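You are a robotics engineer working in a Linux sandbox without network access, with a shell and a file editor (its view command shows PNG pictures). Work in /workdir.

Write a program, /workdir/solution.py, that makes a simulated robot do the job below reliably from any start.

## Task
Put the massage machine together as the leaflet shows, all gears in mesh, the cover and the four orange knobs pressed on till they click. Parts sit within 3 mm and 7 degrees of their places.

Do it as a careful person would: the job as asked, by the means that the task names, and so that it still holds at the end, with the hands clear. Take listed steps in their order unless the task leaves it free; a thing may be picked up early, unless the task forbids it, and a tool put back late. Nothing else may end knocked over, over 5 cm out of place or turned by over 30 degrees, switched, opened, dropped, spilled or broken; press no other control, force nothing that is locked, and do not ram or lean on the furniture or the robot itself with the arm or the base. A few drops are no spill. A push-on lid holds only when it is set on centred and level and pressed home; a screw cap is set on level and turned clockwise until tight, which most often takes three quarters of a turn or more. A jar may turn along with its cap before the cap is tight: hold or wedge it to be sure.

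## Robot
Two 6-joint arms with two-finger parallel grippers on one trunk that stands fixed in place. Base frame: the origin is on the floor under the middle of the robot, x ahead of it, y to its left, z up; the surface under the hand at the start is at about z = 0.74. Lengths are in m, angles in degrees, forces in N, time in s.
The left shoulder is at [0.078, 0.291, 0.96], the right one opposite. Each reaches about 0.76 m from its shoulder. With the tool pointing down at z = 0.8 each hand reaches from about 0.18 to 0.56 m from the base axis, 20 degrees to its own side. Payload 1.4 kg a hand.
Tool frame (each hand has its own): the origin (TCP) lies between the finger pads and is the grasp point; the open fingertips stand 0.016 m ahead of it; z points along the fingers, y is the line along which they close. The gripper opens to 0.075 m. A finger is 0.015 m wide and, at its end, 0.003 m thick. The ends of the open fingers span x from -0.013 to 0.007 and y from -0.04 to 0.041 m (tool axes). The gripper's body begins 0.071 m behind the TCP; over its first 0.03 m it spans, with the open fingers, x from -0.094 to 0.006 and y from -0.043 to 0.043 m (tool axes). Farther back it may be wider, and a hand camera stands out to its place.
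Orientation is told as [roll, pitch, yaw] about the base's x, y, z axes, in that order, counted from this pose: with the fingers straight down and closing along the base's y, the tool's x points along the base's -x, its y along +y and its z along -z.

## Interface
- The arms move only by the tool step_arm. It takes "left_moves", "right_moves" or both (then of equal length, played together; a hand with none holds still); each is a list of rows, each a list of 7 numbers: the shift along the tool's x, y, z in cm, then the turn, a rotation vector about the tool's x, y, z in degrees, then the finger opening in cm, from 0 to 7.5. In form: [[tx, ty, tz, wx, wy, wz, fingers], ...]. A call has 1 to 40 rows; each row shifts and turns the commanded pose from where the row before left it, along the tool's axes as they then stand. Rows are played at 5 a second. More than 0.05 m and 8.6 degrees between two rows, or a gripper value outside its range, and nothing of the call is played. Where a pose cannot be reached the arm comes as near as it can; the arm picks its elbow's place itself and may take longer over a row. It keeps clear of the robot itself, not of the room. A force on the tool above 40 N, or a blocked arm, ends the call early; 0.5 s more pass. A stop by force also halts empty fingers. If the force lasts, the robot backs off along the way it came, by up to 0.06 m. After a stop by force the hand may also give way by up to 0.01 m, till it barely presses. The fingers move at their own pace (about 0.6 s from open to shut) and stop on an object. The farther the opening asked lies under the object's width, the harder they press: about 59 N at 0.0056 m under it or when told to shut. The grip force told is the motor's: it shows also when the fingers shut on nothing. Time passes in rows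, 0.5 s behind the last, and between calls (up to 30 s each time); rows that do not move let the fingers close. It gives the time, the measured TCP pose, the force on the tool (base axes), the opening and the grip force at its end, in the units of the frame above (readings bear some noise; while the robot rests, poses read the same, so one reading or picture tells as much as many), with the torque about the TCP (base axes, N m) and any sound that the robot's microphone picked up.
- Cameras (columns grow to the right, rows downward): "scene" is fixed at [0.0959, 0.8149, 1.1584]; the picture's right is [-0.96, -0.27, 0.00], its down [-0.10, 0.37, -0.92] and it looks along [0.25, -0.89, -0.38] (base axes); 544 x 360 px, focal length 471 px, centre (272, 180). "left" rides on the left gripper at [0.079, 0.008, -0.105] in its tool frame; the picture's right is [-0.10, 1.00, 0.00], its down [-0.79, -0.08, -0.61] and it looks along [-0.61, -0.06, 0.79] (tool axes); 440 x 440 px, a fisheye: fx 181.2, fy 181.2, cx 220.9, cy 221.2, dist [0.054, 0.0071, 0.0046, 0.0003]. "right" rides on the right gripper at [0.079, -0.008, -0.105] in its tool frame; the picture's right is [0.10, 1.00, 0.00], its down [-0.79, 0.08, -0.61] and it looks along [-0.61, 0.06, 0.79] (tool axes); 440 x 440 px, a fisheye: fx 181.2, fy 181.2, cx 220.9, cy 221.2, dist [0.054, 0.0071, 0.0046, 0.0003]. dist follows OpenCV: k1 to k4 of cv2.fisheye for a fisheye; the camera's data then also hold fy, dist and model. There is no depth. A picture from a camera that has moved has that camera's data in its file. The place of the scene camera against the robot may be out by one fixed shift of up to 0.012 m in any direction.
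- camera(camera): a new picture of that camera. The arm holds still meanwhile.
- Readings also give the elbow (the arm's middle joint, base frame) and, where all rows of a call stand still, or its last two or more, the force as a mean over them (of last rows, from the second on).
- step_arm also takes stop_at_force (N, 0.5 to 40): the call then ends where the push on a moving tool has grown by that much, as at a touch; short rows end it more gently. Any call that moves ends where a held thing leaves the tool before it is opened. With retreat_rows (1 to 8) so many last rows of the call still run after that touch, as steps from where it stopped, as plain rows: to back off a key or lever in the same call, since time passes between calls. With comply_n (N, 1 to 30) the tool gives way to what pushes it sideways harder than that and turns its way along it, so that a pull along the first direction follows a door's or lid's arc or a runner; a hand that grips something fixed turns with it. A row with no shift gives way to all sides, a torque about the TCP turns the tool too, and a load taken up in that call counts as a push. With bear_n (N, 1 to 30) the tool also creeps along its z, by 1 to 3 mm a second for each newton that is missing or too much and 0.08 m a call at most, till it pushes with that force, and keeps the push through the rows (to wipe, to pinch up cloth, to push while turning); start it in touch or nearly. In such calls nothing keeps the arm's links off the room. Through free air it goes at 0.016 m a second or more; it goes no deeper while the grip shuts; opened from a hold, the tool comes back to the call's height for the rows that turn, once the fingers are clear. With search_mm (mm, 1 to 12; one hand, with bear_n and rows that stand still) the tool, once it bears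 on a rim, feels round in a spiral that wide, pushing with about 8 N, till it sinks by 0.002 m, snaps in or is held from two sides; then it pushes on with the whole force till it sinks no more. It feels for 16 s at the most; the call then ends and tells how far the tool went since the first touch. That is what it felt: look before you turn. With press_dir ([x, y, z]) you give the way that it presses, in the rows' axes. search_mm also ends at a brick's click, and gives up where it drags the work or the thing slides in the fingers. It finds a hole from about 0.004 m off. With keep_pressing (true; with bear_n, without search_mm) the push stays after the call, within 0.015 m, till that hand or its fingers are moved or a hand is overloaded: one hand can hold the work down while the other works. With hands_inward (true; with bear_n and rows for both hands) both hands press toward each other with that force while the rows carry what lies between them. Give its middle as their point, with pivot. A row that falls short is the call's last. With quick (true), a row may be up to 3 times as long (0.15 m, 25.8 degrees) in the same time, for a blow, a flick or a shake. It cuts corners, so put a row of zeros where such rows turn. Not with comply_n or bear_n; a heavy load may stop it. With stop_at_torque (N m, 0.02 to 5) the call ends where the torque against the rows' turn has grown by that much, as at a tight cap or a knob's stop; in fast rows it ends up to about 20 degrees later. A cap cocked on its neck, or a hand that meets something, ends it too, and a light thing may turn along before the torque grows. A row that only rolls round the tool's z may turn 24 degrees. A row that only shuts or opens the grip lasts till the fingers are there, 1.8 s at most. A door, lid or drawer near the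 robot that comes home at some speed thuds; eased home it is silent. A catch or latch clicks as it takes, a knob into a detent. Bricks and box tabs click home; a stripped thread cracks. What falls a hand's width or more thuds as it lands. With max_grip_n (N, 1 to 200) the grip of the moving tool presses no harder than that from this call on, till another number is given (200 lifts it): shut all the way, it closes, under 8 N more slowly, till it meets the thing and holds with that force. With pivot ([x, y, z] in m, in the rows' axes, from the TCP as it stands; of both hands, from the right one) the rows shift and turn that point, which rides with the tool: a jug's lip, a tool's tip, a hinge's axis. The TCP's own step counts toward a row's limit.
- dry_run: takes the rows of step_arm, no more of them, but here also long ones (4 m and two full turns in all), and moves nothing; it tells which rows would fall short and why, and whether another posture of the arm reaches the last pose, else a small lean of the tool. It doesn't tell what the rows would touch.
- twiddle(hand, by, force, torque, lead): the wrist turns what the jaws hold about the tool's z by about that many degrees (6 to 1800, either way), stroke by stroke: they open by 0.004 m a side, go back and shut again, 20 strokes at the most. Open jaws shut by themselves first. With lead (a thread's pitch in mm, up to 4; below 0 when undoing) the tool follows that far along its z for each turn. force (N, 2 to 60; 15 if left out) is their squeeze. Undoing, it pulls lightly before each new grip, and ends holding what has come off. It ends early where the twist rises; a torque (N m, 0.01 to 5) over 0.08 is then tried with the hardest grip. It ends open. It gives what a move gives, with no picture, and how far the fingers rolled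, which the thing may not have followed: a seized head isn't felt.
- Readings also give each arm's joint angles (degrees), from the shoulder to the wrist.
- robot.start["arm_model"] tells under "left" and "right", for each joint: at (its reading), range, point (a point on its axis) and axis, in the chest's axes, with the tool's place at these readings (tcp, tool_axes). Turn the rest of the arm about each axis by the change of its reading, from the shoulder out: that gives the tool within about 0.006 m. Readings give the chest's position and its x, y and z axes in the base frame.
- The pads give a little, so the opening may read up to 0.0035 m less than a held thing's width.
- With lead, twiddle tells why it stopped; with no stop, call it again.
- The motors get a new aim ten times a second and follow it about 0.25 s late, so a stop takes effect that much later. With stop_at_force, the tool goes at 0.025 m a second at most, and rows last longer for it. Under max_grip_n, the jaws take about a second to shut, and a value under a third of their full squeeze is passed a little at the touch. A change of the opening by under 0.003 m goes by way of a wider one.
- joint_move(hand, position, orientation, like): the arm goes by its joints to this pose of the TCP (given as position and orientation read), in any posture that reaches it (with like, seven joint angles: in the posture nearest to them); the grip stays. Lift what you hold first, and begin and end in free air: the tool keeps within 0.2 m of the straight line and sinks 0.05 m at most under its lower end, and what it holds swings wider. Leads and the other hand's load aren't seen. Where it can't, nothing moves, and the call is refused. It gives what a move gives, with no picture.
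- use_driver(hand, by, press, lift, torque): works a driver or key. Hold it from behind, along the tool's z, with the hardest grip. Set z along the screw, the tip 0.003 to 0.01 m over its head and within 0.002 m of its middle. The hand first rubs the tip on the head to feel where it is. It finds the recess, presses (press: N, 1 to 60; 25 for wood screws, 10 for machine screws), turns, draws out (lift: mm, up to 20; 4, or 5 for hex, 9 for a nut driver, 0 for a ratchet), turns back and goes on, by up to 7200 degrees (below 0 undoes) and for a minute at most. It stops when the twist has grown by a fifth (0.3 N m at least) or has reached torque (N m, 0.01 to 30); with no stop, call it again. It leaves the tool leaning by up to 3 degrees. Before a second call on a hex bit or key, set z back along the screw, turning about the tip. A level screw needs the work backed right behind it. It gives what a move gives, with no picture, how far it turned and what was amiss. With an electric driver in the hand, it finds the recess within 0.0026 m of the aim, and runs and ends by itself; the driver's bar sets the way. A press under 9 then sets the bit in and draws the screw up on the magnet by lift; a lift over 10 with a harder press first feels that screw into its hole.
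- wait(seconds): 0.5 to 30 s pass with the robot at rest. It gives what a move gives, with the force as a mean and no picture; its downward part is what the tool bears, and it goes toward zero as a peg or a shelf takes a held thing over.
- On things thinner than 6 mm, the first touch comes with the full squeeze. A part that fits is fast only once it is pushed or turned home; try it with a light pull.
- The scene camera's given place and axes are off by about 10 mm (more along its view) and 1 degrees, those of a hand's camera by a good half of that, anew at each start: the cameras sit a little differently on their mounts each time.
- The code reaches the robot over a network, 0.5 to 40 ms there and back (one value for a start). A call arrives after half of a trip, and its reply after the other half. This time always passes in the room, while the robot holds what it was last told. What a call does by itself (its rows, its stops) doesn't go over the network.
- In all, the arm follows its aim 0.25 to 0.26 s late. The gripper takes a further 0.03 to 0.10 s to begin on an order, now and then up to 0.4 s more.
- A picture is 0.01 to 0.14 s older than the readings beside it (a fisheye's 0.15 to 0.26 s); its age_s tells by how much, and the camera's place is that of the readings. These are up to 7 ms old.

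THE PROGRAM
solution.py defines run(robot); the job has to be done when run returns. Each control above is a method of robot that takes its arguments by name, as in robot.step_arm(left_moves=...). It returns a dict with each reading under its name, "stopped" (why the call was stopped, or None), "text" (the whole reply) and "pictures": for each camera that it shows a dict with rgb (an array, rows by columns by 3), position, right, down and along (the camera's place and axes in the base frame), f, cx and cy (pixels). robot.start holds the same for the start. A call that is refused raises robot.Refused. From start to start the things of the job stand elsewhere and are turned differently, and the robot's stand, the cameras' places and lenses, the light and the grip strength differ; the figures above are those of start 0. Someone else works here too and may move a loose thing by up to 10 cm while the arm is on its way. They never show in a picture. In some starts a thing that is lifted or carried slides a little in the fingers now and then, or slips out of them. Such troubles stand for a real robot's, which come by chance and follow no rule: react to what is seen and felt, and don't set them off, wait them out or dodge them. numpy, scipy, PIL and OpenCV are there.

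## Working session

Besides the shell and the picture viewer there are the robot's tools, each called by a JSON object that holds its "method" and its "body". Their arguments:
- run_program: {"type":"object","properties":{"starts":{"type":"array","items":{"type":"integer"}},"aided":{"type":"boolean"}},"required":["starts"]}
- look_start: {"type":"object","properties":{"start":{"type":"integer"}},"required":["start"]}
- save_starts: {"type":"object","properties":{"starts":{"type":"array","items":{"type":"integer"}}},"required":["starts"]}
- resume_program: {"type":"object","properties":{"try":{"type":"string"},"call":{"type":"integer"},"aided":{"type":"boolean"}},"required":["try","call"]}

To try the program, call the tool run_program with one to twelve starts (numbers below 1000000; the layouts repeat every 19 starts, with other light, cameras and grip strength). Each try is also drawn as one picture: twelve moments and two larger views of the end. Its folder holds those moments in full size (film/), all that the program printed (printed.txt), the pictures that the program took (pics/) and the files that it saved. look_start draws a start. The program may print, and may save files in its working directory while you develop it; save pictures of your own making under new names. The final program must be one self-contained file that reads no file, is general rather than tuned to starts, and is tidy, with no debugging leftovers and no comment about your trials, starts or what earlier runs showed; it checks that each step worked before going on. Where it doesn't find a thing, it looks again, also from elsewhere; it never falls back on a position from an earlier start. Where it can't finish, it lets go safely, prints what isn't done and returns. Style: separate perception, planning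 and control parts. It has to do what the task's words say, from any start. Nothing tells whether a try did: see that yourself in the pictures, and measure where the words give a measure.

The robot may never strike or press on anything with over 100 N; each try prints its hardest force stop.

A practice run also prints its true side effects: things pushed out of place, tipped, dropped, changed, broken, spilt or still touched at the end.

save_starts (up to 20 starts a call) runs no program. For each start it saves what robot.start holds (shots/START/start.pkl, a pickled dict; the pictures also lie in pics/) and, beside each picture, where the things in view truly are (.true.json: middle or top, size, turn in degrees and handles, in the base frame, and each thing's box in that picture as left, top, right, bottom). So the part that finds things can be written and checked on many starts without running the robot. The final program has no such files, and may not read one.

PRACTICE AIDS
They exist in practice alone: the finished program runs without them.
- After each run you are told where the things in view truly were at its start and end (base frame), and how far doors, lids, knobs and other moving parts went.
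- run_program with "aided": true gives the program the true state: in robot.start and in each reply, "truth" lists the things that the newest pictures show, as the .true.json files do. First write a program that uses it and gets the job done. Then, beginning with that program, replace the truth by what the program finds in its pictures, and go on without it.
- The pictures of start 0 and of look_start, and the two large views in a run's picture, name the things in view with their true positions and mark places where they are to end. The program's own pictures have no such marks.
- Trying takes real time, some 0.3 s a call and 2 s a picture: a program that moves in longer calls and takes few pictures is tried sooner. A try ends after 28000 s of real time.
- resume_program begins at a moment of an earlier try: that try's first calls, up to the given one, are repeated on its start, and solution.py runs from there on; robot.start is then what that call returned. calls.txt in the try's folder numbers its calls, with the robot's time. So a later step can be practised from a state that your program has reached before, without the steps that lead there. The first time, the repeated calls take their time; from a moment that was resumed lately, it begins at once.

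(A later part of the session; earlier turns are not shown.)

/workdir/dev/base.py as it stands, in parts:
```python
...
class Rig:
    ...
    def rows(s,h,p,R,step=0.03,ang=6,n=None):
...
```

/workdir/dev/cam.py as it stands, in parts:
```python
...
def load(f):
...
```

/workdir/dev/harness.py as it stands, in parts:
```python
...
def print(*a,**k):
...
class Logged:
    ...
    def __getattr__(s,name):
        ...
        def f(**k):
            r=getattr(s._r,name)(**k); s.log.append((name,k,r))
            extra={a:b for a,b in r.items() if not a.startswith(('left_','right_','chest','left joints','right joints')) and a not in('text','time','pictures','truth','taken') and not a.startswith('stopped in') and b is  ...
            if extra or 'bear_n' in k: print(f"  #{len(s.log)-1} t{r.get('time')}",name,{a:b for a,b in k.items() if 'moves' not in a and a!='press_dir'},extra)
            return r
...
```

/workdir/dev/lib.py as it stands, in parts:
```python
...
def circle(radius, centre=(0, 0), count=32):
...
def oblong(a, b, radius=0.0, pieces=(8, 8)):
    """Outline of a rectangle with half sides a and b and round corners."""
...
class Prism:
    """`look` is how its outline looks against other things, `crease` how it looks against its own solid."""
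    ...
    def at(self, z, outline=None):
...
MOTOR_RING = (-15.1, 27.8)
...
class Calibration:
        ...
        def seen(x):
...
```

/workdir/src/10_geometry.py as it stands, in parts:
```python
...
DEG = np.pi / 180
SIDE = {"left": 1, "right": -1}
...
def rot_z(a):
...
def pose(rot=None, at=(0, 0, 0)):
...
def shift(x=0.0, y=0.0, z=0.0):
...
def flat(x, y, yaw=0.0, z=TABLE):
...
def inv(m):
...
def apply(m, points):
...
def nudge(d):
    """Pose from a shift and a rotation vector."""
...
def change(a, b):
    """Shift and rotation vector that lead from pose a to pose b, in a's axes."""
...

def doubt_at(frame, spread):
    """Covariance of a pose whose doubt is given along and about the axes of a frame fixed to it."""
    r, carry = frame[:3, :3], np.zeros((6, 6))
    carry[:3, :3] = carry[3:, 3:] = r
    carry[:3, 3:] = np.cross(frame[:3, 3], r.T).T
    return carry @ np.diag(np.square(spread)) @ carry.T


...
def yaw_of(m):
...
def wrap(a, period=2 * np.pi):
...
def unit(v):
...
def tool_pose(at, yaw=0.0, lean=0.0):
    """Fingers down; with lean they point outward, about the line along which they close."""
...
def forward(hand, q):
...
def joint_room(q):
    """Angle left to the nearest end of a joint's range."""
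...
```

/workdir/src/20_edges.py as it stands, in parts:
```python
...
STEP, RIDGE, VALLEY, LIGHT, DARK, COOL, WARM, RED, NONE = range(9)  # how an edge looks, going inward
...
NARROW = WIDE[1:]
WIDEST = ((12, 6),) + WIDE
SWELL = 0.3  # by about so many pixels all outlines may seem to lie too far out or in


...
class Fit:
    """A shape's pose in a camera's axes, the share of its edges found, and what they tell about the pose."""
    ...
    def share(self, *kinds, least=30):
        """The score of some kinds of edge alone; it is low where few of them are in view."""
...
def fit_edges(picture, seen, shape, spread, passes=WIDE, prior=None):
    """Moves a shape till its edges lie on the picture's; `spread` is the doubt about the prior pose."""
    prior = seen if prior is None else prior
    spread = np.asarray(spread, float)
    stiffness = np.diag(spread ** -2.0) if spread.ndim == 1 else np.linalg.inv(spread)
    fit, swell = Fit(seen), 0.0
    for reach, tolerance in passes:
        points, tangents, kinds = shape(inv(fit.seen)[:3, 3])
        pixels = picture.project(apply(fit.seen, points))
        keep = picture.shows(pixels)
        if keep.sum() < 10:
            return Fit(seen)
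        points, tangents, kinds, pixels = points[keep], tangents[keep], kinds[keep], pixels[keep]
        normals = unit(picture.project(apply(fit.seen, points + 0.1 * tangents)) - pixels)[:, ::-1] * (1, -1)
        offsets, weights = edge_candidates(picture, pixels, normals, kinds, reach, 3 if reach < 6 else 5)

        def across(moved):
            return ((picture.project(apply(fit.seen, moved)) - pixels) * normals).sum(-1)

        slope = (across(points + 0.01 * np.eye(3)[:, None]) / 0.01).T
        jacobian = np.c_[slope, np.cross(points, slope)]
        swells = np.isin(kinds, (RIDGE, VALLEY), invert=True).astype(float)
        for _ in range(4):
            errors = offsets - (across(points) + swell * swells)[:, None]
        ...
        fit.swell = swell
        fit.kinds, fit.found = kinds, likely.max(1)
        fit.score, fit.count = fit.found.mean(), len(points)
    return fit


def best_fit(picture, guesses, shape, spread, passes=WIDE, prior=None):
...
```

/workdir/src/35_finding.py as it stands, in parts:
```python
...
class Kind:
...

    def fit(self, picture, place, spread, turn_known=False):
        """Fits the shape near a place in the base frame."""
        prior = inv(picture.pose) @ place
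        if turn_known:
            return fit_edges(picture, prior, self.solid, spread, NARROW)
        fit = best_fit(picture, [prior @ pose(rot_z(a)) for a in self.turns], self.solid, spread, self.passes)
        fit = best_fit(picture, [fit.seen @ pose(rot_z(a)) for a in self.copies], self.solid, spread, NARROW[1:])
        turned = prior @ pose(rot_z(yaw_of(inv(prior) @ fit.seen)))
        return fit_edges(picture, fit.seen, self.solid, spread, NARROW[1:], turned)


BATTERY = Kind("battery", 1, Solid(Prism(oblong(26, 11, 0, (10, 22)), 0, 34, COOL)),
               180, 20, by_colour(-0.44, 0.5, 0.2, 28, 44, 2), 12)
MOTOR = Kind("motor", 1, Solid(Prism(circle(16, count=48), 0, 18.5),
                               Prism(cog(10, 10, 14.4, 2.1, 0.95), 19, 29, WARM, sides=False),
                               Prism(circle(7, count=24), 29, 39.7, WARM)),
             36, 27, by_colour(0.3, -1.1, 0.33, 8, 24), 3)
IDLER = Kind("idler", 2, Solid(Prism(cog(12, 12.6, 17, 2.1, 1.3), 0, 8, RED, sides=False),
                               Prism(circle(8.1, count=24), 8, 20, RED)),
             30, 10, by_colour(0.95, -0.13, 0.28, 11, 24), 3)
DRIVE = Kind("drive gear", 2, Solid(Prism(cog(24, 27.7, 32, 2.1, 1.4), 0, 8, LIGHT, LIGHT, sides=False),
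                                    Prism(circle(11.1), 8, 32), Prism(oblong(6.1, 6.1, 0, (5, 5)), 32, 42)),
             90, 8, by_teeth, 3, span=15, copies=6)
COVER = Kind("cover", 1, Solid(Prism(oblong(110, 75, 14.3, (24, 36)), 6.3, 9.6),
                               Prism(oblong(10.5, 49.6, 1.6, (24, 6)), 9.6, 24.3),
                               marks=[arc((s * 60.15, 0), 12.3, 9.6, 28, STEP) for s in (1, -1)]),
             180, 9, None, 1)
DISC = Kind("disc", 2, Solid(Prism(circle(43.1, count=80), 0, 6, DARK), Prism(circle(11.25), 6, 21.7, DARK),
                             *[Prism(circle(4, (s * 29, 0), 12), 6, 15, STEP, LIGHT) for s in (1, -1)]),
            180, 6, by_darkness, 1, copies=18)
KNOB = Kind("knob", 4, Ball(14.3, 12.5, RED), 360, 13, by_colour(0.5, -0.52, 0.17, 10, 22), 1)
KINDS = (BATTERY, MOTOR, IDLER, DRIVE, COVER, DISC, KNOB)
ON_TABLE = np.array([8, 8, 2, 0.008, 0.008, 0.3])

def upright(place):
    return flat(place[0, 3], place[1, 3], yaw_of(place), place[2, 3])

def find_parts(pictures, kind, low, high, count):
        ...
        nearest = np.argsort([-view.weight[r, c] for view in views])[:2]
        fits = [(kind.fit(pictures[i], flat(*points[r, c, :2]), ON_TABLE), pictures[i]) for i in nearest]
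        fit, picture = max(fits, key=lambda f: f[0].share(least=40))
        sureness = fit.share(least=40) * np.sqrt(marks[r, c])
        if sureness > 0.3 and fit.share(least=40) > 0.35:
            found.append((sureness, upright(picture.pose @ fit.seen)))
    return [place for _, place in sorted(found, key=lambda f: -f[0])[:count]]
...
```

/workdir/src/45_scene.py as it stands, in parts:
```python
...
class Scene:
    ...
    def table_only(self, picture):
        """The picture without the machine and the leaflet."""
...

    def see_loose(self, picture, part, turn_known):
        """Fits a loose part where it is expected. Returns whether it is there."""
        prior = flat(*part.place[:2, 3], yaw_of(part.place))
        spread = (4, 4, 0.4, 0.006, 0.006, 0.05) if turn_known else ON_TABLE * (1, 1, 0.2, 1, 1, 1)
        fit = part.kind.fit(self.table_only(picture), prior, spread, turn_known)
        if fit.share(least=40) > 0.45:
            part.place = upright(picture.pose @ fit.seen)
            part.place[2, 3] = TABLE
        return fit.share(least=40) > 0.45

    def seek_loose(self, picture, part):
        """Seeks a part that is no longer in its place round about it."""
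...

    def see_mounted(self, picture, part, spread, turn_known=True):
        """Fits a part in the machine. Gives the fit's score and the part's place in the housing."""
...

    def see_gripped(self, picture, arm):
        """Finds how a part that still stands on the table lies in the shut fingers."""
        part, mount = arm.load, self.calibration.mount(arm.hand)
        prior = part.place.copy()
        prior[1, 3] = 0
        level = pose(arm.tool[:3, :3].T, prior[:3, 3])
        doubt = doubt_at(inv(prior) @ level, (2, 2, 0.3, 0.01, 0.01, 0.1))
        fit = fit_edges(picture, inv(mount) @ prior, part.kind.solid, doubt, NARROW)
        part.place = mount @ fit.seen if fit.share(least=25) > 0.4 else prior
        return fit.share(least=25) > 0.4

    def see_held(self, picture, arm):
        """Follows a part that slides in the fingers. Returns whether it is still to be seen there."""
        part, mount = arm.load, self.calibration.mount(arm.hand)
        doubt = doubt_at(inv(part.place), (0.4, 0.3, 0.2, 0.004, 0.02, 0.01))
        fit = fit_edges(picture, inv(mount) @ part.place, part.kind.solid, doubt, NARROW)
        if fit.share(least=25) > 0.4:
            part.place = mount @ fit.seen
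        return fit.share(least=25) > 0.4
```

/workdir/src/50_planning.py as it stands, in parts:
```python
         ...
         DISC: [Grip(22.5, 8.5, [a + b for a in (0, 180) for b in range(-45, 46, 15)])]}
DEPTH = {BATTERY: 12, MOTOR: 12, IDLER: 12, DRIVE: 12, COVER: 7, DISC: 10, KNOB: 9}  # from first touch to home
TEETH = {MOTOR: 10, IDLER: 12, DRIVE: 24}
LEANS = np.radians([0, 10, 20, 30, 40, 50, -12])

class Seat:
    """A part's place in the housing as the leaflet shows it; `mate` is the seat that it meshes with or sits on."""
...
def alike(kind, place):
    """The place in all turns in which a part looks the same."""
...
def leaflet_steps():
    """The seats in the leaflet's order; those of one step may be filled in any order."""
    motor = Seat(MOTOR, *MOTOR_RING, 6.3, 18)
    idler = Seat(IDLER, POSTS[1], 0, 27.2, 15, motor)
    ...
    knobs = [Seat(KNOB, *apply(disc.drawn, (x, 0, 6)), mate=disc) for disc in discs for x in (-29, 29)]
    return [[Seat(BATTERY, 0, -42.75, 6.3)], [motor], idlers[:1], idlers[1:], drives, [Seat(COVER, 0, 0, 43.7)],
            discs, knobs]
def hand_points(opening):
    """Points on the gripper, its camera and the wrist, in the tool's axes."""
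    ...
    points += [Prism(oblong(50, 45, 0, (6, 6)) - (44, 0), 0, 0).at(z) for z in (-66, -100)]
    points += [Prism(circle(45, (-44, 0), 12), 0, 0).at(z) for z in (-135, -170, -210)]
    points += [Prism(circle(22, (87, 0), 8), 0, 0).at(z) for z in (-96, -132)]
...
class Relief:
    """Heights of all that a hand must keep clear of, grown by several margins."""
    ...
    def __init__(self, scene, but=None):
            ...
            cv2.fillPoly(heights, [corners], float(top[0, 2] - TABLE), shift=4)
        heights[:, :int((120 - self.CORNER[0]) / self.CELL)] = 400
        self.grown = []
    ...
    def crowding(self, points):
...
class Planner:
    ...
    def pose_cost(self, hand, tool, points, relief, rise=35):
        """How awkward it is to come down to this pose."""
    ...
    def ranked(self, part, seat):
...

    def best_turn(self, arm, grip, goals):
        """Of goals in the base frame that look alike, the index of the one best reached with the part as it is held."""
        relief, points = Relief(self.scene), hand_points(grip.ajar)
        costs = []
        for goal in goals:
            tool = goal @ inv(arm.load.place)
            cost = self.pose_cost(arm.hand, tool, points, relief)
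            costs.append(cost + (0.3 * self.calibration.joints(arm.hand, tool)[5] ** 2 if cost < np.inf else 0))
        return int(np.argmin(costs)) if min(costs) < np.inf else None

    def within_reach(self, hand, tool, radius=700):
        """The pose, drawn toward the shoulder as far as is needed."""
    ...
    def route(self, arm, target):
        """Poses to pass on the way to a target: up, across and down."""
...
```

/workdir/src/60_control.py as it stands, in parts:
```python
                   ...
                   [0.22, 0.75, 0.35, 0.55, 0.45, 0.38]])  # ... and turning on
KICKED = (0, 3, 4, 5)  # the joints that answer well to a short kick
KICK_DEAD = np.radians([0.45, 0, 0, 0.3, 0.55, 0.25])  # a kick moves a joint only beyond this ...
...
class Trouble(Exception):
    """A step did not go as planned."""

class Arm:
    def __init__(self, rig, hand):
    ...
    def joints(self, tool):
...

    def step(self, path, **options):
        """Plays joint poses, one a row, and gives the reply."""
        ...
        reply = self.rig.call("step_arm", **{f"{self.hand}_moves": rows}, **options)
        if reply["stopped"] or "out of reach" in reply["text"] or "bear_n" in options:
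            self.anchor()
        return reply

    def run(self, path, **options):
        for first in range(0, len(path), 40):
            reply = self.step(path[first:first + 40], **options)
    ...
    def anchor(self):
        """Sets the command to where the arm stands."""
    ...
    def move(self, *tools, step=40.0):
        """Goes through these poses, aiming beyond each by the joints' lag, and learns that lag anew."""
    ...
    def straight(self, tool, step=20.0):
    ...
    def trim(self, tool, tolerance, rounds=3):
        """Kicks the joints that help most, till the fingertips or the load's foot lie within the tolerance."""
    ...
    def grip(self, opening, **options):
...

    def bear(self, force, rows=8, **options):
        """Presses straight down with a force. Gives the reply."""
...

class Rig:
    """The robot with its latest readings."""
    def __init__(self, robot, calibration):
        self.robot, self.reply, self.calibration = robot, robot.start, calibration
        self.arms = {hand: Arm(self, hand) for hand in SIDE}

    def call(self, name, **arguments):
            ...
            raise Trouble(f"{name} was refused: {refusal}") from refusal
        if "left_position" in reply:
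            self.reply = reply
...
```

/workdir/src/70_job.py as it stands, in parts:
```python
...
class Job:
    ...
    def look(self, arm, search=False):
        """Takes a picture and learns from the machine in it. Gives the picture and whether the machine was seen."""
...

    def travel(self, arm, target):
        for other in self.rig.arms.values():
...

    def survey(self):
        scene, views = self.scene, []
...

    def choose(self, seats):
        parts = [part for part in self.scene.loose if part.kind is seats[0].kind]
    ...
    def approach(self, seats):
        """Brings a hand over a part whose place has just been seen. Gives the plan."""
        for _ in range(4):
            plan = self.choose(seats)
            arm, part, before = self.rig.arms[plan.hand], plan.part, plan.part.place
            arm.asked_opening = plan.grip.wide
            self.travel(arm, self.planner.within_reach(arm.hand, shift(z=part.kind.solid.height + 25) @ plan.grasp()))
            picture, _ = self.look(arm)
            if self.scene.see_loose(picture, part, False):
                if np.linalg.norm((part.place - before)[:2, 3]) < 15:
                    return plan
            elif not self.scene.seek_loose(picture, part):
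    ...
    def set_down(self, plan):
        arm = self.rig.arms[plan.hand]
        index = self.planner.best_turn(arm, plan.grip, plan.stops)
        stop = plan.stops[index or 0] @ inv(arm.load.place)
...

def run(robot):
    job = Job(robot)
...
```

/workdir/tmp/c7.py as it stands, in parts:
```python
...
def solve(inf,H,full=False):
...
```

```bash
cd /workdir
python - <<'E'
s=open('src/20_edges.py').read()
a=s.index("        swells = np.isin");b=s.index("        fit.kinds, fit.found = kinds")
s=s[:a]+'''        for _ in range(4):
            errors = offsets - across(points)[:, None]
            likely = weights * np.exp(-0.5 * (errors / tolerance) ** 2)
            total = likely.sum(1) + 1e-9
            weighted = jacobian.T * (total / (total + 0.3)) / (2 * tolerance) ** 2
            fit.info, pull = weighted @ jacobian, weighted @ ((likely * errors).sum(1) / total)
            step = np.linalg.solve(fit.info + stiffness, pull - stiffness @ change(prior, fit.seen))
            fit.seen, fit.pull = fit.seen @ nudge(step), pull - fit.info @ step
'''+s[b:]
s=s.replace("    fit, swell = Fit(seen), 0.0\n","    fit = Fit(seen)\n").replace("SWELL = 0.3  # by about so many pixels all outlines may seem to lie too far out or in\n","")
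s=s.replace('''    spread = np.asarray(spread, float)
    stiffness = np.diag(spread ** -2.0) if spread.ndim == 1 else np.linalg.inv(spread)
''','''    stiffness = np.linalg.inv(covariance(spread))
''')
open('src/20_edges.py','w').write(s)
s=open('src/10_geometry.py').read()
s=s.replace('''def doubt_at(''','''def covariance(spread):
    return np.diag(np.square(spread, dtype=float)) if np.ndim(spread) == 1 else spread


def doubt_at(''').replace("carry @ np.diag(np.square(spread)) @ carry.T","carry @ covariance(spread) @ carry.T")
open('src/10_geometry.py','w').write(s)

s=open('src/35_finding.py').read()
a=s.index("    def fit(self, picture");b=s.index("BATTERY = ")
s=s[:a]+'''    def fit(self, picture, place, spread, turn_known=False):
        """Fits the shape near a place in the base frame. Its apparent size says little about its distance."""
        prior, doubt = inv(picture.pose) @ place, covariance(spread)
        ray = np.r_[0.04 * (inv(prior)[:3, 3] - (0, 0, self.level)), 0, 0, 0]
        loose = doubt + np.outer(ray, ray)
        if turn_known:
            fit = fit_edges(picture, prior, self.solid, loose, NARROW)
        else:
            fit = best_fit(picture, [prior @ pose(rot_z(a)) for a in self.turns], self.solid, loose, self.passes)
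            fit = best_fit(picture, [fit.seen @ pose(rot_z(a)) for a in self.copies], self.solid, loose, NARROW[1:])
            prior = prior @ pose(rot_z(yaw_of(inv(prior) @ fit.seen)))
            fit = fit_edges(picture, fit.seen, self.solid, loose, NARROW[1:], prior)
        fit.place = picture.pose @ prior @ nudge(doubt @ np.linalg.solve(loose, change(prior, fit.seen)))
        return fit


'''+s[b:]
s=s.replace('''        fits = [(kind.fit(pictures[i], flat(*points[r, c, :2]), ON_TABLE), pictures[i]) for i in nearest]
        fit, picture = max(fits, key=lambda f: f[0].share(least=40))
''','''        fits = [kind.fit(pictures[i], flat(*points[r, c, :2]), ON_TABLE) for i in nearest]
        fit = max(fits, key=lambda f: f.share(least=40))
''').replace("found.append((sureness, upright(picture.pose @ fit.seen)))","found.append((sureness, upright(fit.place)))")
s=s.replace("    return flat(place[0, 3], place[1, 3], yaw_of(place), place[2, 3])","    return flat(place[0, 3], place[1, 3], yaw_of(place))")
s=s.replace("ON_TABLE = np.array([8, 8, 2, 0.008, 0.008, 0.3])","ON_TABLE = (8, 8, 1.5, 0.008, 0.008, 0.3)")
s=s.replace("Prism(oblong(26, 11, 0, (10, 22)), 0, 34, COOL)","Prism(oblong(25.6, 10.6, 0, (10, 22)), 0.3, 33.6, COOL)")
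open('src/35_finding.py','w').write(s)

s=open('src/45_scene.py').read()
a=s.index("    def see_loose");b=s.index("    def seek_loose")
s=s[:a]+'''    def see_loose(self, picture, part, turn_known):
        """Fits a loose part where it is expected. Returns whether it is there."""
        spread = (4, 4, 0.5, 0.006, 0.006, 0.05) if turn_known else ON_TABLE
        fit = part.kind.fit(self.table_only(picture), part.place, spread, turn_known)
        if fit.share(least=40) > 0.45:
            part.place = upright(fit.place)
        return fit.share(least=40) > 0.45

'''+s[b:]
a=s.index("    def see_mounted")
s=s[:a]+'''    def see_gripped(self, picture, arm):
        """Finds how a part that has not been lifted yet lies in the shut fingers."""
        part = arm.load
        part.place[1, 3] -= apply(part.place, (0, 0, part.kind.level))[1]
        fit = part.kind.fit(picture, arm.tool @ part.place, (2, 2, 0.3, 0.01, 0.01, 0.1), True)
        if fit.share(least=25) > 0.35:
            part.place = inv(arm.tool) @ fit.place
        return fit.share(least=25) > 0.35

    def see_held(self, picture, arm):
        """Follows a part that may have slid down or tipped in the fingers. Returns whether it was seen."""
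        part = arm.load
        doubt = doubt_at(inv(part.place), (0.4, 0.3, 0.2, 0.004, 0.02, 0.01)) + covariance((0, 0, 3, 0, 0, 0))
        fits = [part.kind.fit(picture, shift(z=-slid) @ arm.tool @ part.place, doubt, True) for slid in (0, 5, 10)]
        fit = max(fits, key=lambda f: f.share(least=25) + 0.05 * (f is fits[0]))
        if fit.share(least=25) > 0.35:
            part.place = inv(arm.tool) @ fit.place
        return fit.share(least=25) > 0.35

    def see_in_seat(self, picture, kind, goal):
        """Place in the housing of a part that stands at or straight over its goal, or None."""
        spread = (0.6, 0.6, 3, 0.01, 0.01, 0.08)
        fits = [kind.fit(picture, self.housing @ shift(z=z) @ goal, spread, True) for z in (0, 5, 10)]
        fit = max(fits, key=lambda f: f.share(least=25))
        return inv(self.housing) @ fit.place if fit.share(least=25) > 0.3 else None
'''
open('src/45_scene.py','w').write(s)

s=open('src/50_planning.py').read()
s=s.replace("LEANS = np.radians([0, 10, 20, 30, 40, 50, -12])","LEANS = np.radians([0, 10, 20, 30, 40, 50, -12, -24])")
s=s.replace('''    points += [Prism(circle(45''','''    points += [Prism(oblong(25, 85, 0, (8, 3)) - (40, 0), 0, 0).at(z) for z in (-105, -135)]
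    points += [Prism(circle(45''')
s=s.replace("Seat(MOTOR, *MOTOR_RING, 6.3, 18)","Seat(MOTOR, *MOTOR_RING, 6.6, 18)").replace("Seat(BATTERY, 0, -42.75, 6.3)","Seat(BATTERY, 0, -42.75, 6.6)").replace("59.2","58.7")
s=s.replace("DEPTH = {BATTERY: 12, MOTOR: 12, IDLER: 12, DRIVE: 12, COVER: 7,","DEPTH = {BATTERY: 11.5, MOTOR: 11.5, IDLER: 12, DRIVE: 12, COVER: 7,")
s=s.replace("heights[:, :int((120 - self.CORNER[0]) / self.CELL)] = 400","heights[:, :int((100 - self.CORNER[0]) / self.CELL)] = 400")
open('src/50_planning.py','w').write(s)

s=open('src/60_control.py').read()
s=s.replace('''KICKED = ''','''CREEP_LAGS = np.radians([0, 1.0, 0.55, -0.55, 0, 0])  # the same while the hand sinks slowly
KICKED = ''')
s=s.replace('''class Arm:''','''class Slipped(Trouble):
    """A held thing has left the fingers."""


class Arm:''')
s=s.replace('''        if reply["stopped"] or "out of reach" in reply["text"] or "bear_n" in options:
            self.anchor()
        return reply
''','''        if reply["stopped"] or "out of reach" in reply["text"] or "bear_n" in options:
            self.anchor()
        if "left the tool" in (reply["stopped"] or ""):
            raise Slipped(f"a part slipped out of the {self.hand} hand")
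        return reply
''')
a=s.index("    def bear(");b=s.index("class Rig")
s=s[:a]+'''    def bear(self, force, rows=8, shifts=()):
        """Presses straight down with a force, meanwhile shifting the tool's pose in the base frame."""
        start = self.calibration.tool(self.hand, self.q)
        down = change(forward(self.hand, self.q), forward(self.hand, self.joints(shift(z=-5) @ start)))[:3]
        path = [self.joints(move @ start) + CREEP_LAGS for move in shifts] or [self.q + CREEP_LAGS]
        self.step(path + path[-1:] * (rows - len(path)), bear_n=force, press_dir=unit(down).tolist())

    def can_pass(self, tools):
        """Asks the robot whether the arm gets through these poses without meeting itself."""
        stations = [self.aimed] + [self.calibration.joints(self.hand, tool) for tool in tools]
        if min(joint_room(q) for q in stations) < 0:
            return False
        path = [q for a, b in zip(stations, stations[1:]) for q in np.linspace(a, b, 4)[1:]]
        reply = self.rig.call("dry_run", **{f"{self.hand}_moves": self.rows(path)})
        return "would fall short" not in reply["text"]


'''+s[b:]
a=s.index("    def step(");b=s.index("        if reply[\"stopped\"] or \"out of reach\" in reply[\"text\"] or")
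s=s[:a]+'''    def rows(self, path):
        tools = [self.aim] + [forward(self.hand, q) for q in path]
        steps = [change(a, b) for a, b in zip(tools, tools[1:])]
        return [[*(s[:3] / 10).tolist(), *np.degrees(s[3:]).tolist(), self.asked_opening / 10] for s in steps]

    def step(self, path, **options):
        """Plays joint poses, one a row, and gives the reply."""
        reply = self.rig.call("step_arm", **{f"{self.hand}_moves": self.rows(path)}, **options)
        self.aim = forward(self.hand, path[-1])
'''+s[b:]
s=s.replace("self.robot, self.reply, self.calibration = robot, robot.start, calibration\n","self.robot, self.reply, self.calibration = robot, robot.start, calibration\n        self.clicks = 0\n")
s=s.replace('''        if "left_position" in reply:''','''        self.clicks += any(sound in str(reply.get("heard")) for sound in ("snap", "click"))
        if "left_position" in reply:''')
open('src/60_control.py','w').write(s)
E
python - <<'E'
s=open('/workdir/src/70_job.py').read()
a=s.index("    def travel(");b=s.index("    def survey(")
s=s[:a]+'''    def go(self, arm, target):
        arm.move(*(self.planner.route(arm, target) if self.scene.leaflet is not None else [target]))

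    def make_way(self, arm):
        """Parks the other arm."""
        for other in self.rig.arms.values():
            if other is not arm and other.hand not in self.parked:
                self.go(other, tool_pose((270, 420 * SIDE[other.hand], 950)))
                self.parked.add(other.hand)

    def travel(self, arm, target):
        self.make_way(arm)
        self.parked.discard(arm.hand)
        self.go(arm, target)

'''+s[b:]
a=s.index("    def choose(");b=s.index("def run(robot)")
s=s[:a]+'''    def choose(self, seat, parts):
        """The best plan for one of these parts that the robot finds clear of its own body."""
        plans = sorted((plan for part in parts for plan in self.planner.ranked(part, seat)[:40]),
                       key=lambda plan: plan.cost + 0.3 * (plan.hand in self.parked))
        for plan in plans:
            arm = self.rig.arms[plan.hand]
            self.make_way(arm)
            if arm.can_pass(self.planner.outline(plan)):
                return plan
        raise Trouble(f"no {seat.kind.name} is within reach")

    def approach(self, seat):
        """Brings a hand over a part whose place has just been seen. Gives the plan."""
        for _ in range(4):
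            plan = self.choose(seat, [part for part in self.scene.loose if part.kind is seat.kind])
            arm, part, before = self.rig.arms[plan.hand], plan.part, plan.part.place
            arm.asked_opening = plan.grip.wide
            self.travel(arm, self.planner.within_reach(arm.hand, shift(z=part.kind.solid.height + 22) @ plan.grasp()))
            picture, _ = self.look(arm)
            if self.scene.see_loose(picture, part, False):
                moved = change(before, part.place)
                if np.linalg.norm(moved[:2]) < 12 and (part.kind is not DRIVE or abs(wrap(moved[5], DRIVE.period)) < 0.15):
                    return plan
            elif not self.scene.seek_loose(picture, part):
                raise Trouble(f"the {part.kind.name} is gone")
        raise Trouble("no steady view")

    def pick(self, plan):
        arm, part, scene = self.rig.arms[plan.hand], plan.part, self.scene
        arm.straight(shift(z=12) @ plan.grasp())
        picture, _ = self.look(arm)
        if not scene.see_loose(picture, part, part.kind is not DRIVE):
            raise Trouble(f"the {part.kind.name} is not between the fingers")
        for _ in range(3):
            arm.straight(plan.grasp())
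            if (arm.tool - plan.grasp())[2, 3] < 1.5:
                break
        arm.trim(plan.grasp(), 1.5)
        arm.grip(0)
        if abs(arm.opening + 1 - plan.grip.width) > 3:
            raise Trouble(f"the {part.kind.name} was not gripped")
        scene.loose.remove(part)
        part.place, arm.load = inv(arm.tool) @ part.place, part
        scene.see_gripped(self.look(arm)[0], arm)
        arm.straight(shift(z=30) @ arm.tool)

    def let_go(self, arm, grip):
        part, arm.load = arm.load, None
        part.place = arm.tool @ part.place
        above = shift(z=part.kind.solid.height - grip.tip + 16) @ arm.tool
        for _ in range(3):
            try:
                arm.grip(self.planner.release_opening(arm, grip))
                arm.straight(above)
                break
            except Slipped:
                continue
        return part

    def set_down(self, plan):
        arm = self.rig.arms[plan.hand]
        stop = plan.stops[self.planner.best_turn(arm, plan.grip, plan.stops) or 0]
        self.travel(arm, shift(z=25) @ stop @ inv(arm.load.place))
        self.scene.see_held(self.look(arm)[0], arm)
        arm.straight(shift(z=5) @ stop @ inv(arm.load.place))
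        arm.bear(3)
        part = self.let_go(arm, plan.grip)
        part.place = upright(part.place)
        self.scene.loose.append(part)

    def held_over(self, arm, goal):
        """Where the held part's foot is against its goal, in the housing's axes."""
        return (inv(self.scene.housing) @ arm.tool @ arm.load.place - goal)[:3, 3]

    def tool_over(self, arm, goal, height, aside=(0, 0)):
        return self.scene.housing @ shift(*aside, height) @ goal @ inv(arm.load.place)

    def line_up(self, arm, goal, height, aside=(0, 0)):
        arm.straight(self.tool_over(arm, goal, height, aside))
        self.scene.see_held(self.look(arm)[0], arm)
        arm.trim(self.tool_over(arm, goal, height, aside), 0.7)

    def wiggle(self, arm, force):
        """Presses while the held part is led round a small circle and turned to and fro."""
        foot = pose(at=(arm.tool @ arm.load.place)[:3, 3])
        turn = {IDLER: 6, DRIVE: 4, DISC: 5}.get(arm.load.kind, 1.5) * DEG
        moves = [flat(4 * np.cos(a), 4 * np.sin(a), turn * np.sin(a / 2), 0) for a in np.linspace(0, 4 * np.pi, 15)]
        arm.bear(force, 20, [foot @ move @ inv(foot) for move in moves + [np.eye(4)]])

    def is_home(self, arm, goal):
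        felt = self.held_over(arm, goal)[2]
        place = self.scene.see_in_seat(self.look(arm)[0], arm.load.kind, goal)
        print("  home? felt", round(felt, 1), "seen", None if place is None else change(goal, place) * (1, 1, 1, 57.3, 57.3, 57.3))
        return felt < 2.5 if place is None else felt < 6 and place[2, 3] - goal[2, 3] < 2.5

    def put_in(self, plan):
        arm, scene, seat = self.rig.arms[plan.hand], self.scene, plan.seat
        kind, depth = seat.kind, DEPTH[seat.kind]
        goals = alike(kind, seat.goal())
        index = self.planner.best_turn(arm, plan.grip, [scene.housing @ goal for goal in goals])
        if index is None:
            raise Trouble(f"the {kind.name} cannot be put in as it is held")
        goal = self.goal = goals[index]
        hover = 42 if kind is COVER else max(62 - goal[2, 3], depth + 20)
        self.travel(arm, self.tool_over(arm, goal, hover))
        scene.see_held(self.look(arm, search=True)[0], arm)
        if kind is COVER:
            self.line_up(arm, goal, 31)
        aside, clicks = np.zeros(2), self.rig.clicks
        for attempt in range(6):
            if self.held_over(arm, goal)[2] > depth + 26 or attempt:
                arm.straight(self.tool_over(arm, goal, depth + 18))
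            self.line_up(arm, goal, depth + 5, aside)
            arm.bear(6)
            touch = self.held_over(arm, goal)
            if touch[2] > 2 and self.rig.clicks == clicks:
                self.wiggle(arm, 6)
            if kind in (COVER, KNOB) and self.held_over(arm, goal)[2] < depth - 2:
                arm.bear(12 if self.rig.clicks > clicks else 28)
            if self.is_home(arm, goal) and (self.rig.clicks > clicks or kind not in (COVER, KNOB)):
                break
            aside = np.clip(aside - 0.6 * touch[:2], -2.5, 2.5)
            arm.straight(shift(z=depth + 4 - self.held_over(arm, goal)[2]) @ arm.tool)
        else:
            raise Trouble(f"the {kind.name} does not go in")
        part = self.let_go(arm, plan.grip)
        part.place, seat.part = goal, part
        scene.mounted.append(part)
        place = scene.see_in_seat(self.look(arm)[0], kind, goal)
        print("DONE", kind.name, "attempt", attempt, None if place is None else change(goal, place) * (1, 1, 1, 57.3, 57.3, 57.3))
        if place is not None and kind is not KNOB:
            part.place = goal @ pose(rot_z(yaw_of(inv(goal) @ place)))

    def assemble(self):
        for seat in [seat for step in self.steps for seat in step]:
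            while seat.part is None:
                plan = self.approach(seat)
                self.pick(plan)
                self.set_down(plan) if plan.stops else self.put_in(plan)


'''+s[b:]
open('/workdir/src/70_job.py','w').write(s)
s=open('/workdir/src/50_planning.py').read()
s=s.replace('''    def best_turn(self, arm, grip, goals):
        """Of goals in the base frame that look alike, the index of the one best reached with the part as it is held."""
        relief, points = Relief(self.scene), hand_points(grip.ajar)
        costs = []
        for goal in goals:
            tool = goal @ inv(arm.load.place)
            cost = self.pose_cost(arm.hand, tool, points, relief)
            costs.append(cost + (0.3 * self.calibration.joints(arm.hand, tool)[5] ** 2 if cost < np.inf else 0))
        return int(np.argmin(costs)) if min(costs) < np.inf else None
''','''    def best_turn(self, hand, grip, held, goals):
        """Of goals in the base frame that look alike, the index of the one best reached with a part held so."""
        relief, points = Relief(self.scene), hand_points(grip.ajar)
        costs = []
        for goal in goals:
            tool = goal @ inv(held)
            cost = self.pose_cost(hand, tool, points, relief)
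            costs.append(cost + (0.3 * self.calibration.joints(hand, tool)[5] ** 2 if cost < np.inf else 0))
        return int(np.argmin(costs)) if min(costs) < np.inf else None

    def outline(self, plan):
        """The main poses of a plan, the low ones a little too low and too near the robot."""
        grasp, held = plan.grasp(), inv(plan.grasp()) @ plan.part.place
        goals = plan.stops or alike(plan.part.kind, self.scene.housing @ plan.seat.goal())
        put = goals[self.best_turn(plan.hand, plan.grip, held, goals) or 0] @ inv(held)
        poses = []
        for low in (grasp, put):
            high = self.within_reach(plan.hand, shift(z=60) @ low)
            poses += [high, shift(-7, 0, -8) @ low, high]
        return poses

    def release_opening(self, arm, grip):
        relief = Relief(self.scene)
        openings = np.linspace(grip.wide, grip.ajar, 4)
        return min(openings, key=lambda width: max(1, relief.crowding(apply(arm.tool, hand_points(width)))))
''')
open('/workdir/src/50_planning.py','w').write(s)
s=open('/workdir/src/70_job.py').read()
s=s.replace("best_turn(arm, plan.grip,","best_turn(arm.hand, plan.grip, arm.load.place,")
open('/workdir/src/70_job.py','w').write(s)
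E
cd /workdir; sed -i "s/if extra or 'bear_n' in k:/if name!='dry_run' and extra or name=='dry_run' and 'would fall' in r['text']:/; s/if 'moves' not in a and a!='press_dir'},extra)/if 'moves' not in a and a!='press_dir'},str(extra)[:230])/" dev/harness.py; sed -i "s/^wrap_method(Arm,'bear'.*/wrap_method(Arm,'bear',lambda arm,r,*a,**k:held_line(JOB[0],arm,'bear%g%s'%(a[0],'w' if len(a)>2 else '')))/" dev/harness.py; ./build.sh dev/none.py; python -c "import solution"
```

```text
(no output)
```

{"method": "run_program", "body": {"starts": [0,3,8,10,13,18], "aided": true}}

```text
start 0: the program ran to its end; ended at 109 s after 81 calls; force stops 0; side effects: km idler0 is still touched; picture: runs/017_start0/film.png
truly, at the start (base frame, m): machine housing middle [0.361, 0.04, 0.765], turned -90.0 degrees; gear motor middle [0.522, -0.121, 0.76], turned 42.0 degrees; battery pack middle [0.498, -0.191, 0.757], turned 132.0 degrees; idler gear middle [0.561, 0.234, 0.75], turned -72.0 degrees; drive gear middle [0.439, 0.347, 0.761], turned -103.0 degrees; kneading disc middle [0.424, 0.213, 0.751], turned -93.0 degrees; idler gear middle [0.688, -0.163, 0.75], turned -63.0 degrees; drive gear middle [0.517, 0.023, 0.761], turned -70.0 degrees; kneading disc middle [0.294, 0.31, 0.751], turned 76.0 degrees; massage knob middle [0.233, 0.223, 0.753], turned 96.0 degrees; massage knob middle [0.247, 0.153, 0.753], turned 87.0 degrees; massage knob middle [0.216, -0.078, 0.753], turned 108.0 degrees; massage knob middle [0.428, -0.14, 0.753], turned 3.0 degrees; machine cover middle [0.303, -0.236, 0.752], turned 100.0 degrees; machine leaflet middle [0.71, 0.09, 0.873], turned -92.0 degrees
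truly, at the end (base frame, m): machine housing middle [0.361, 0.04, 0.765], turned -90.0 degrees; gear motor middle [0.388, 0.055, 0.767], turned -73.0 degrees; battery pack middle [0.318, 0.04, 0.764], turned 90.0 degrees; idler gear middle [0.559, 0.234, 0.751], turned -73.0 degrees; drive gear middle [0.439, 0.347, 0.761], turned -103.0 degrees; kneading disc middle [0.424, 0.213, 0.751], turned -93.0 degrees; drive gear middle [0.517, 0.023, 0.761], turned -70.0 degrees; kneading disc middle [0.294, 0.31, 0.751], turned 76.0 degrees; massage knob middle [0.233, 0.223, 0.753], turned 96.0 degrees; massage knob middle [0.247, 0.153, 0.753], turned 87.0 degrees; massage knob middle [0.216, -0.078, 0.753], turned 108.0 degrees; massage knob middle [0.428, -0.14, 0.753], turned 3.0 degrees; machine cover middle [0.303, -0.236, 0.752], turned 100.0 degrees; machine leaflet middle [0.71, 0.09, 0.873], turned -92.0 degrees; green plug middle [0.459, -0.624, 0.748], turned 1.0 degrees; black plug middle [0.543, -0.626, 0.748], turned 1.0 degrees

start 3: the program ran to its end; ended at 126 s after 90 calls; force stops 0; side effects: km idler0 is still touched; picture: runs/017_start3/film.png
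truly, at the start (base frame, m): machine housing middle [0.312, 0.049, 0.765], turned -88.0 degrees; gear motor middle [0.435, 0.051, 0.76], turned -83.0 degrees; battery pack middle [0.544, -0.244, 0.757], turned -5.0 degrees; idler gear middle [0.474, 0.216, 0.75], turned -73.0 degrees; drive gear middle [0.463, 0.127, 0.761], turned -75.0 degrees; kneading disc middle [0.352, 0.252, 0.751], turned -90.0 degrees; idler gear middle [0.445, -0.233, 0.75], turned -77.0 degrees; drive gear middle [0.458, -0.144, 0.761], turned -114.0 degrees; kneading disc middle [0.225, 0.304, 0.751], turned -17.0 degrees; massage knob middle [0.537, 0.279, 0.753], turned -67.0 degrees; massage knob middle [0.179, 0.14, 0.753], turned 106.0 degrees; massage knob middle [0.206, 0.213, 0.753], turned 65.0 degrees; massage knob middle [0.188, -0.021, 0.753], turned 20.0 degrees; machine cover middle [0.267, -0.185, 0.752], turned 4.0 degrees; machine leaflet middle [0.642, 0.023, 0.873], turned -84.0 degrees
truly, at the end (base frame, m): machine housing middle [0.312, 0.049, 0.765], turned -88.0 degrees; gear motor middle [0.338, 0.066, 0.767], turned 40.0 degrees; battery pack middle [0.268, 0.047, 0.764], turned 93.0 degrees; idler gear middle [0.474, 0.215, 0.751], turned -73.0 degrees; drive gear middle [0.463, 0.127, 0.761], turned -75.0 degrees; kneading disc middle [0.352, 0.252, 0.751], turned -90.0 degrees; idler gear middle [0.445, -0.233, 0.75], turned -77.0 degrees; drive gear middle [0.458, -0.144, 0.761], turned -114.0 degrees; kneading disc middle [0.225, 0.304, 0.751], turned -17.0 degrees; massage knob middle [0.537, 0.279, 0.753], turned -67.0 degrees; massage knob middle [0.179, 0.14, 0.753], turned 106.0 degrees; massage knob middle [0.206, 0.213, 0.753], turned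 65.0 degrees; massage knob middle [0.188, -0.021, 0.753], turned 20.0 degrees; machine cover middle [0.267, -0.185, 0.752], turned 4.0 degrees; machine leaflet middle [0.642, 0.023, 0.873], turned -84.0 degrees; green plug middle [0.409, -0.624, 0.748], turned 1.0 degrees

start 8: the program ran to its end; ended at 49 s after 33 calls; force stops 0; side effects: none; picture: runs/017_start8/film.png
truly, at the start (base frame, m): machine housing middle [0.311, -0.06, 0.765], turned -90.0 degrees; gear motor middle [0.472, -0.017, 0.76], turned -95.0 degrees; battery pack middle [0.503, -0.251, 0.757], turned 111.0 degrees; idler gear middle [0.443, 0.209, 0.75], turned -81.0 degrees; drive gear middle [0.458, 0.115, 0.761], turned -32.0 degrees; kneading disc middle [0.338, 0.125, 0.751], turned -90.0 degrees; idler gear middle [0.506, -0.322, 0.75], turned 123.0 degrees; drive gear middle [0.466, -0.174, 0.761], turned -91.0 degrees; kneading disc middle [0.227, 0.135, 0.751], turned -102.0 degrees; massage knob middle [0.238, 0.24, 0.753], turned -2.0 degrees; massage knob middle [0.19, -0.021, 0.753], turned 100.0 degrees; massage knob middle [0.281, -0.206, 0.753], turned -147.0 degrees; massage knob middle [0.21, -0.328, 0.753], turned 80.0 degrees; machine cover middle [0.348, -0.371, 0.752], turned 73.0 degrees; green plug middle [0.409, -0.724, 0.748], turned 1.0 degrees; machine leaflet middle [0.639, 0.045, 0.873], turned -95.0 degrees
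truly, at the end (base frame, m): machine housing middle [0.311, -0.06, 0.765], turned -90.0 degrees; gear motor middle [0.472, -0.017, 0.76], turned -95.0 degrees; battery pack middle [0.503, -0.251, 0.757], turned 111.0 degrees; idler gear middle [0.443, 0.209, 0.75], turned -81.0 degrees; drive gear middle [0.458, 0.115, 0.761], turned -32.0 degrees; kneading disc middle [0.338, 0.125, 0.751], turned -90.0 degrees; idler gear middle [0.506, -0.322, 0.75], turned 123.0 degrees; drive gear middle [0.466, -0.174, 0.761], turned -91.0 degrees; kneading disc middle [0.227, 0.135, 0.751], turned -102.0 degrees; massage knob middle [0.238, 0.24, 0.753], turned -2.0 degrees; massage knob middle [0.19, -0.021, 0.753], turned 100.0 degrees; massage knob middle [0.281, -0.206, 0.753], turned -147.0 degrees; machine cover middle [0.348, -0.371, 0.752], turned 73.0 degrees; machine leaflet middle [0.639, 0.045, 0.873], turned -95.0 degrees

start 10: the program ran to its end; ended at 103 s after 85 calls; force stops 0; side effects: km idler1 is still touched; picture: runs/017_start10/film.png
truly, at the start (base frame, m): machine housing middle [0.411, -0.01, 0.765], turned -90.0 degrees; gear motor middle [0.553, 0.002, 0.76], turned -104.0 degrees; battery pack middle [0.541, -0.241, 0.757], turned -22.0 degrees; idler gear middle [0.434, 0.274, 0.75], turned 170.0 degrees; drive gear middle [0.591, 0.273, 0.761], turned 75.0 degrees; kneading disc middle [0.431, 0.179, 0.751], turned -94.0 degrees; idler gear middle [0.49, -0.171, 0.75], turned 59.0 degrees; drive gear middle [0.596, -0.086, 0.761], turned -72.0 degrees; kneading disc middle [0.312, 0.213, 0.751], turned -172.0 degrees; massage knob middle [0.593, 0.197, 0.753], turned 128.0 degrees; massage knob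 middle [0.296, 0.06, 0.753], turned 34.0 degrees; massage knob middle [0.292, -0.043, 0.753], turned 85.0 degrees; massage knob middle [0.281, -0.118, 0.753], turned 74.0 degrees; machine cover middle [0.347, -0.296, 0.752], turned 174.0 degrees
truly, at the end (base frame, m): machine housing middle [0.411, -0.01, 0.765], turned -90.0 degrees; gear motor middle [0.439, 0.006, 0.767], turned -72.0 degrees; battery pack middle [0.368, -0.01, 0.764], turned -90.0 degrees; idler gear middle [0.434, 0.274, 0.75], turned 170.0 degrees; drive gear middle [0.591, 0.273, 0.761], turned 75.0 degrees; kneading disc middle [0.431, 0.179, 0.751], turned -94.0 degrees; idler gear middle [0.49, -0.171, 0.751], turned 59.0 degrees; drive gear middle [0.596, -0.086, 0.761], turned -72.0 degrees; kneading disc middle [0.312, 0.213, 0.751], turned -172.0 degrees; massage knob middle [0.593, 0.197, 0.753], turned 128.0 degrees; massage knob middle [0.296, 0.06, 0.753], turned 34.0 degrees; massage knob middle [0.292, -0.043, 0.753], turned 85.0 degrees; massage knob middle [0.281, -0.118, 0.753], turned 74.0 degrees; machine cover middle [0.347, -0.296, 0.752], turned 174.0 degrees; machine leaflet middle [0.768, -0.032, 0.873], turned -85.0 degrees

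start 13: the program ran to its end; ended at 81 s after 60 calls; force stops 0; side effects: km motor is still touched; picture: runs/017_start13/film.png
truly, at the start (base frame, m): machine housing middle [0.361, -0.01, 0.765], turned -90.0 degrees; gear motor middle [0.545, 0.192, 0.76], turned 43.0 degrees; battery pack middle [0.494, -0.338, 0.757], turned -88.0 degrees; idler gear middle [0.498, -0.071, 0.75], turned 83.0 degrees; drive gear middle [0.509, 0.093, 0.761], turned -95.0 degrees; kneading disc middle [0.42, 0.329, 0.751], turned 179.0 degrees; idler gear middle [0.595, -0.289, 0.75], turned 113.0 degrees; drive gear middle [0.508, -0.163, 0.761], turned -35.0 degrees; kneading disc middle [0.257, 0.177, 0.751], turned -89.0 degrees; massage knob middle [0.339, 0.301, 0.753], turned -147.0 degrees; massage knob middle [0.382, 0.15, 0.753], turned -13.0 degrees; massage knob middle [0.226, -0.018, 0.753], turned -35.0 degrees; massage knob middle [0.248, -0.086, 0.753], turned 96.0 degrees; machine cover middle [0.324, -0.217, 0.752], turned -2.0 degrees; machine leaflet middle [0.697, 0.056, 0.873], turned -89.0 degrees
truly, at the end (base frame, m): machine housing middle [0.361, -0.01, 0.765], turned -90.0 degrees; gear motor middle [0.545, 0.192, 0.76], turned 43.0 degrees; battery pack middle [0.318, -0.01, 0.764], turned -90.0 degrees; idler gear middle [0.498, -0.071, 0.75], turned 83.0 degrees; drive gear middle [0.509, 0.093, 0.761], turned -95.0 degrees; kneading disc middle [0.42, 0.329, 0.751], turned 179.0 degrees; idler gear middle [0.595, -0.289, 0.75], turned 113.0 degrees; drive gear middle [0.508, -0.163, 0.761], turned -35.0 degrees; kneading disc middle [0.257, 0.177, 0.751], turned -89.0 degrees; massage knob middle [0.339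, 0.301, 0.753], turned -147.0 degrees; massage knob middle [0.382, 0.15, 0.753], turned -13.0 degrees; massage knob middle [0.226, -0.018, 0.753], turned -35.0 degrees; massage knob middle [0.248, -0.086, 0.753], turned 96.0 degrees; machine cover middle [0.324, -0.217, 0.752], turned -2.0 degrees; machine leaflet middle [0.697, 0.056, 0.873], turned -89.0 degrees; green plug middle [0.459, -0.674, 0.748], turned 1.0 degrees

start 18: the program ran to its end; ended at 259 s after 227 calls; force stops 0; side effects: none; picture: runs/017_start18/film.png
truly, at the start (base frame, m): machine housing middle [0.314, -0.068, 0.765], turned 93.0 degrees; gear motor middle [0.486, -0.006, 0.76], turned -153.0 degrees; battery pack middle [0.489, -0.242, 0.757], turned -84.0 degrees; idler gear middle [0.467, 0.267, 0.75], turned -20.0 degrees; drive gear middle [0.46, 0.139, 0.761], turned 100.0 degrees; kneading disc middle [0.271, 0.135, 0.751], turned 72.0 degrees; idler gear middle [0.477, -0.31, 0.75], turned 46.0 degrees; drive gear middle [0.458, -0.114, 0.761], turned -68.0 degrees; kneading disc middle [0.221, 0.312, 0.751], turned 76.0 degrees; massage knob middle [0.378, 0.257, 0.753], turned 94.0 degrees; massage knob middle [0.174, -0.057, 0.753], turned 94.0 degrees; massage knob middle [0.183, -0.191, 0.753], turned -65.0 degrees; massage knob middle [0.369, 0.113, 0.753], turned 171.0 degrees; machine cover middle [0.298, -0.328, 0.752], turned -5.0 degrees; machine leaflet middle [0.652, -0.034, 0.873], turned -87.0 degrees
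truly, at the end (base frame, m): machine housing middle [0.314, -0.068, 0.765], turned 93.0 degrees; drive gear middle [0.311, -0.007, 0.788], turned 100.0 degrees; kneading disc middle [0.316, -0.128, 0.809], turned 94.0 degrees; kneading disc middle [0.221, 0.312, 0.751], turned 76.0 degrees; massage knob middle [0.378, 0.257, 0.753], turned 94.0 degrees; massage knob middle [0.174, -0.057, 0.753], turned 94.0 degrees; massage knob middle [0.183, -0.191, 0.753], turned -65.0 degrees; massage knob middle [0.369, 0.113, 0.753], turned 171.0 degrees; machine cover middle [0.314, -0.068, 0.798], turned -87.0 degrees; green plug middle [0.409, -0.674, 0.748], turned 1.0 degrees; black plug middle [0.493, -0.676, 0.748], turned 1.0 degrees; yellow plug middle [0.579, -0.674, 0.748], turned 179.0 degrees
```

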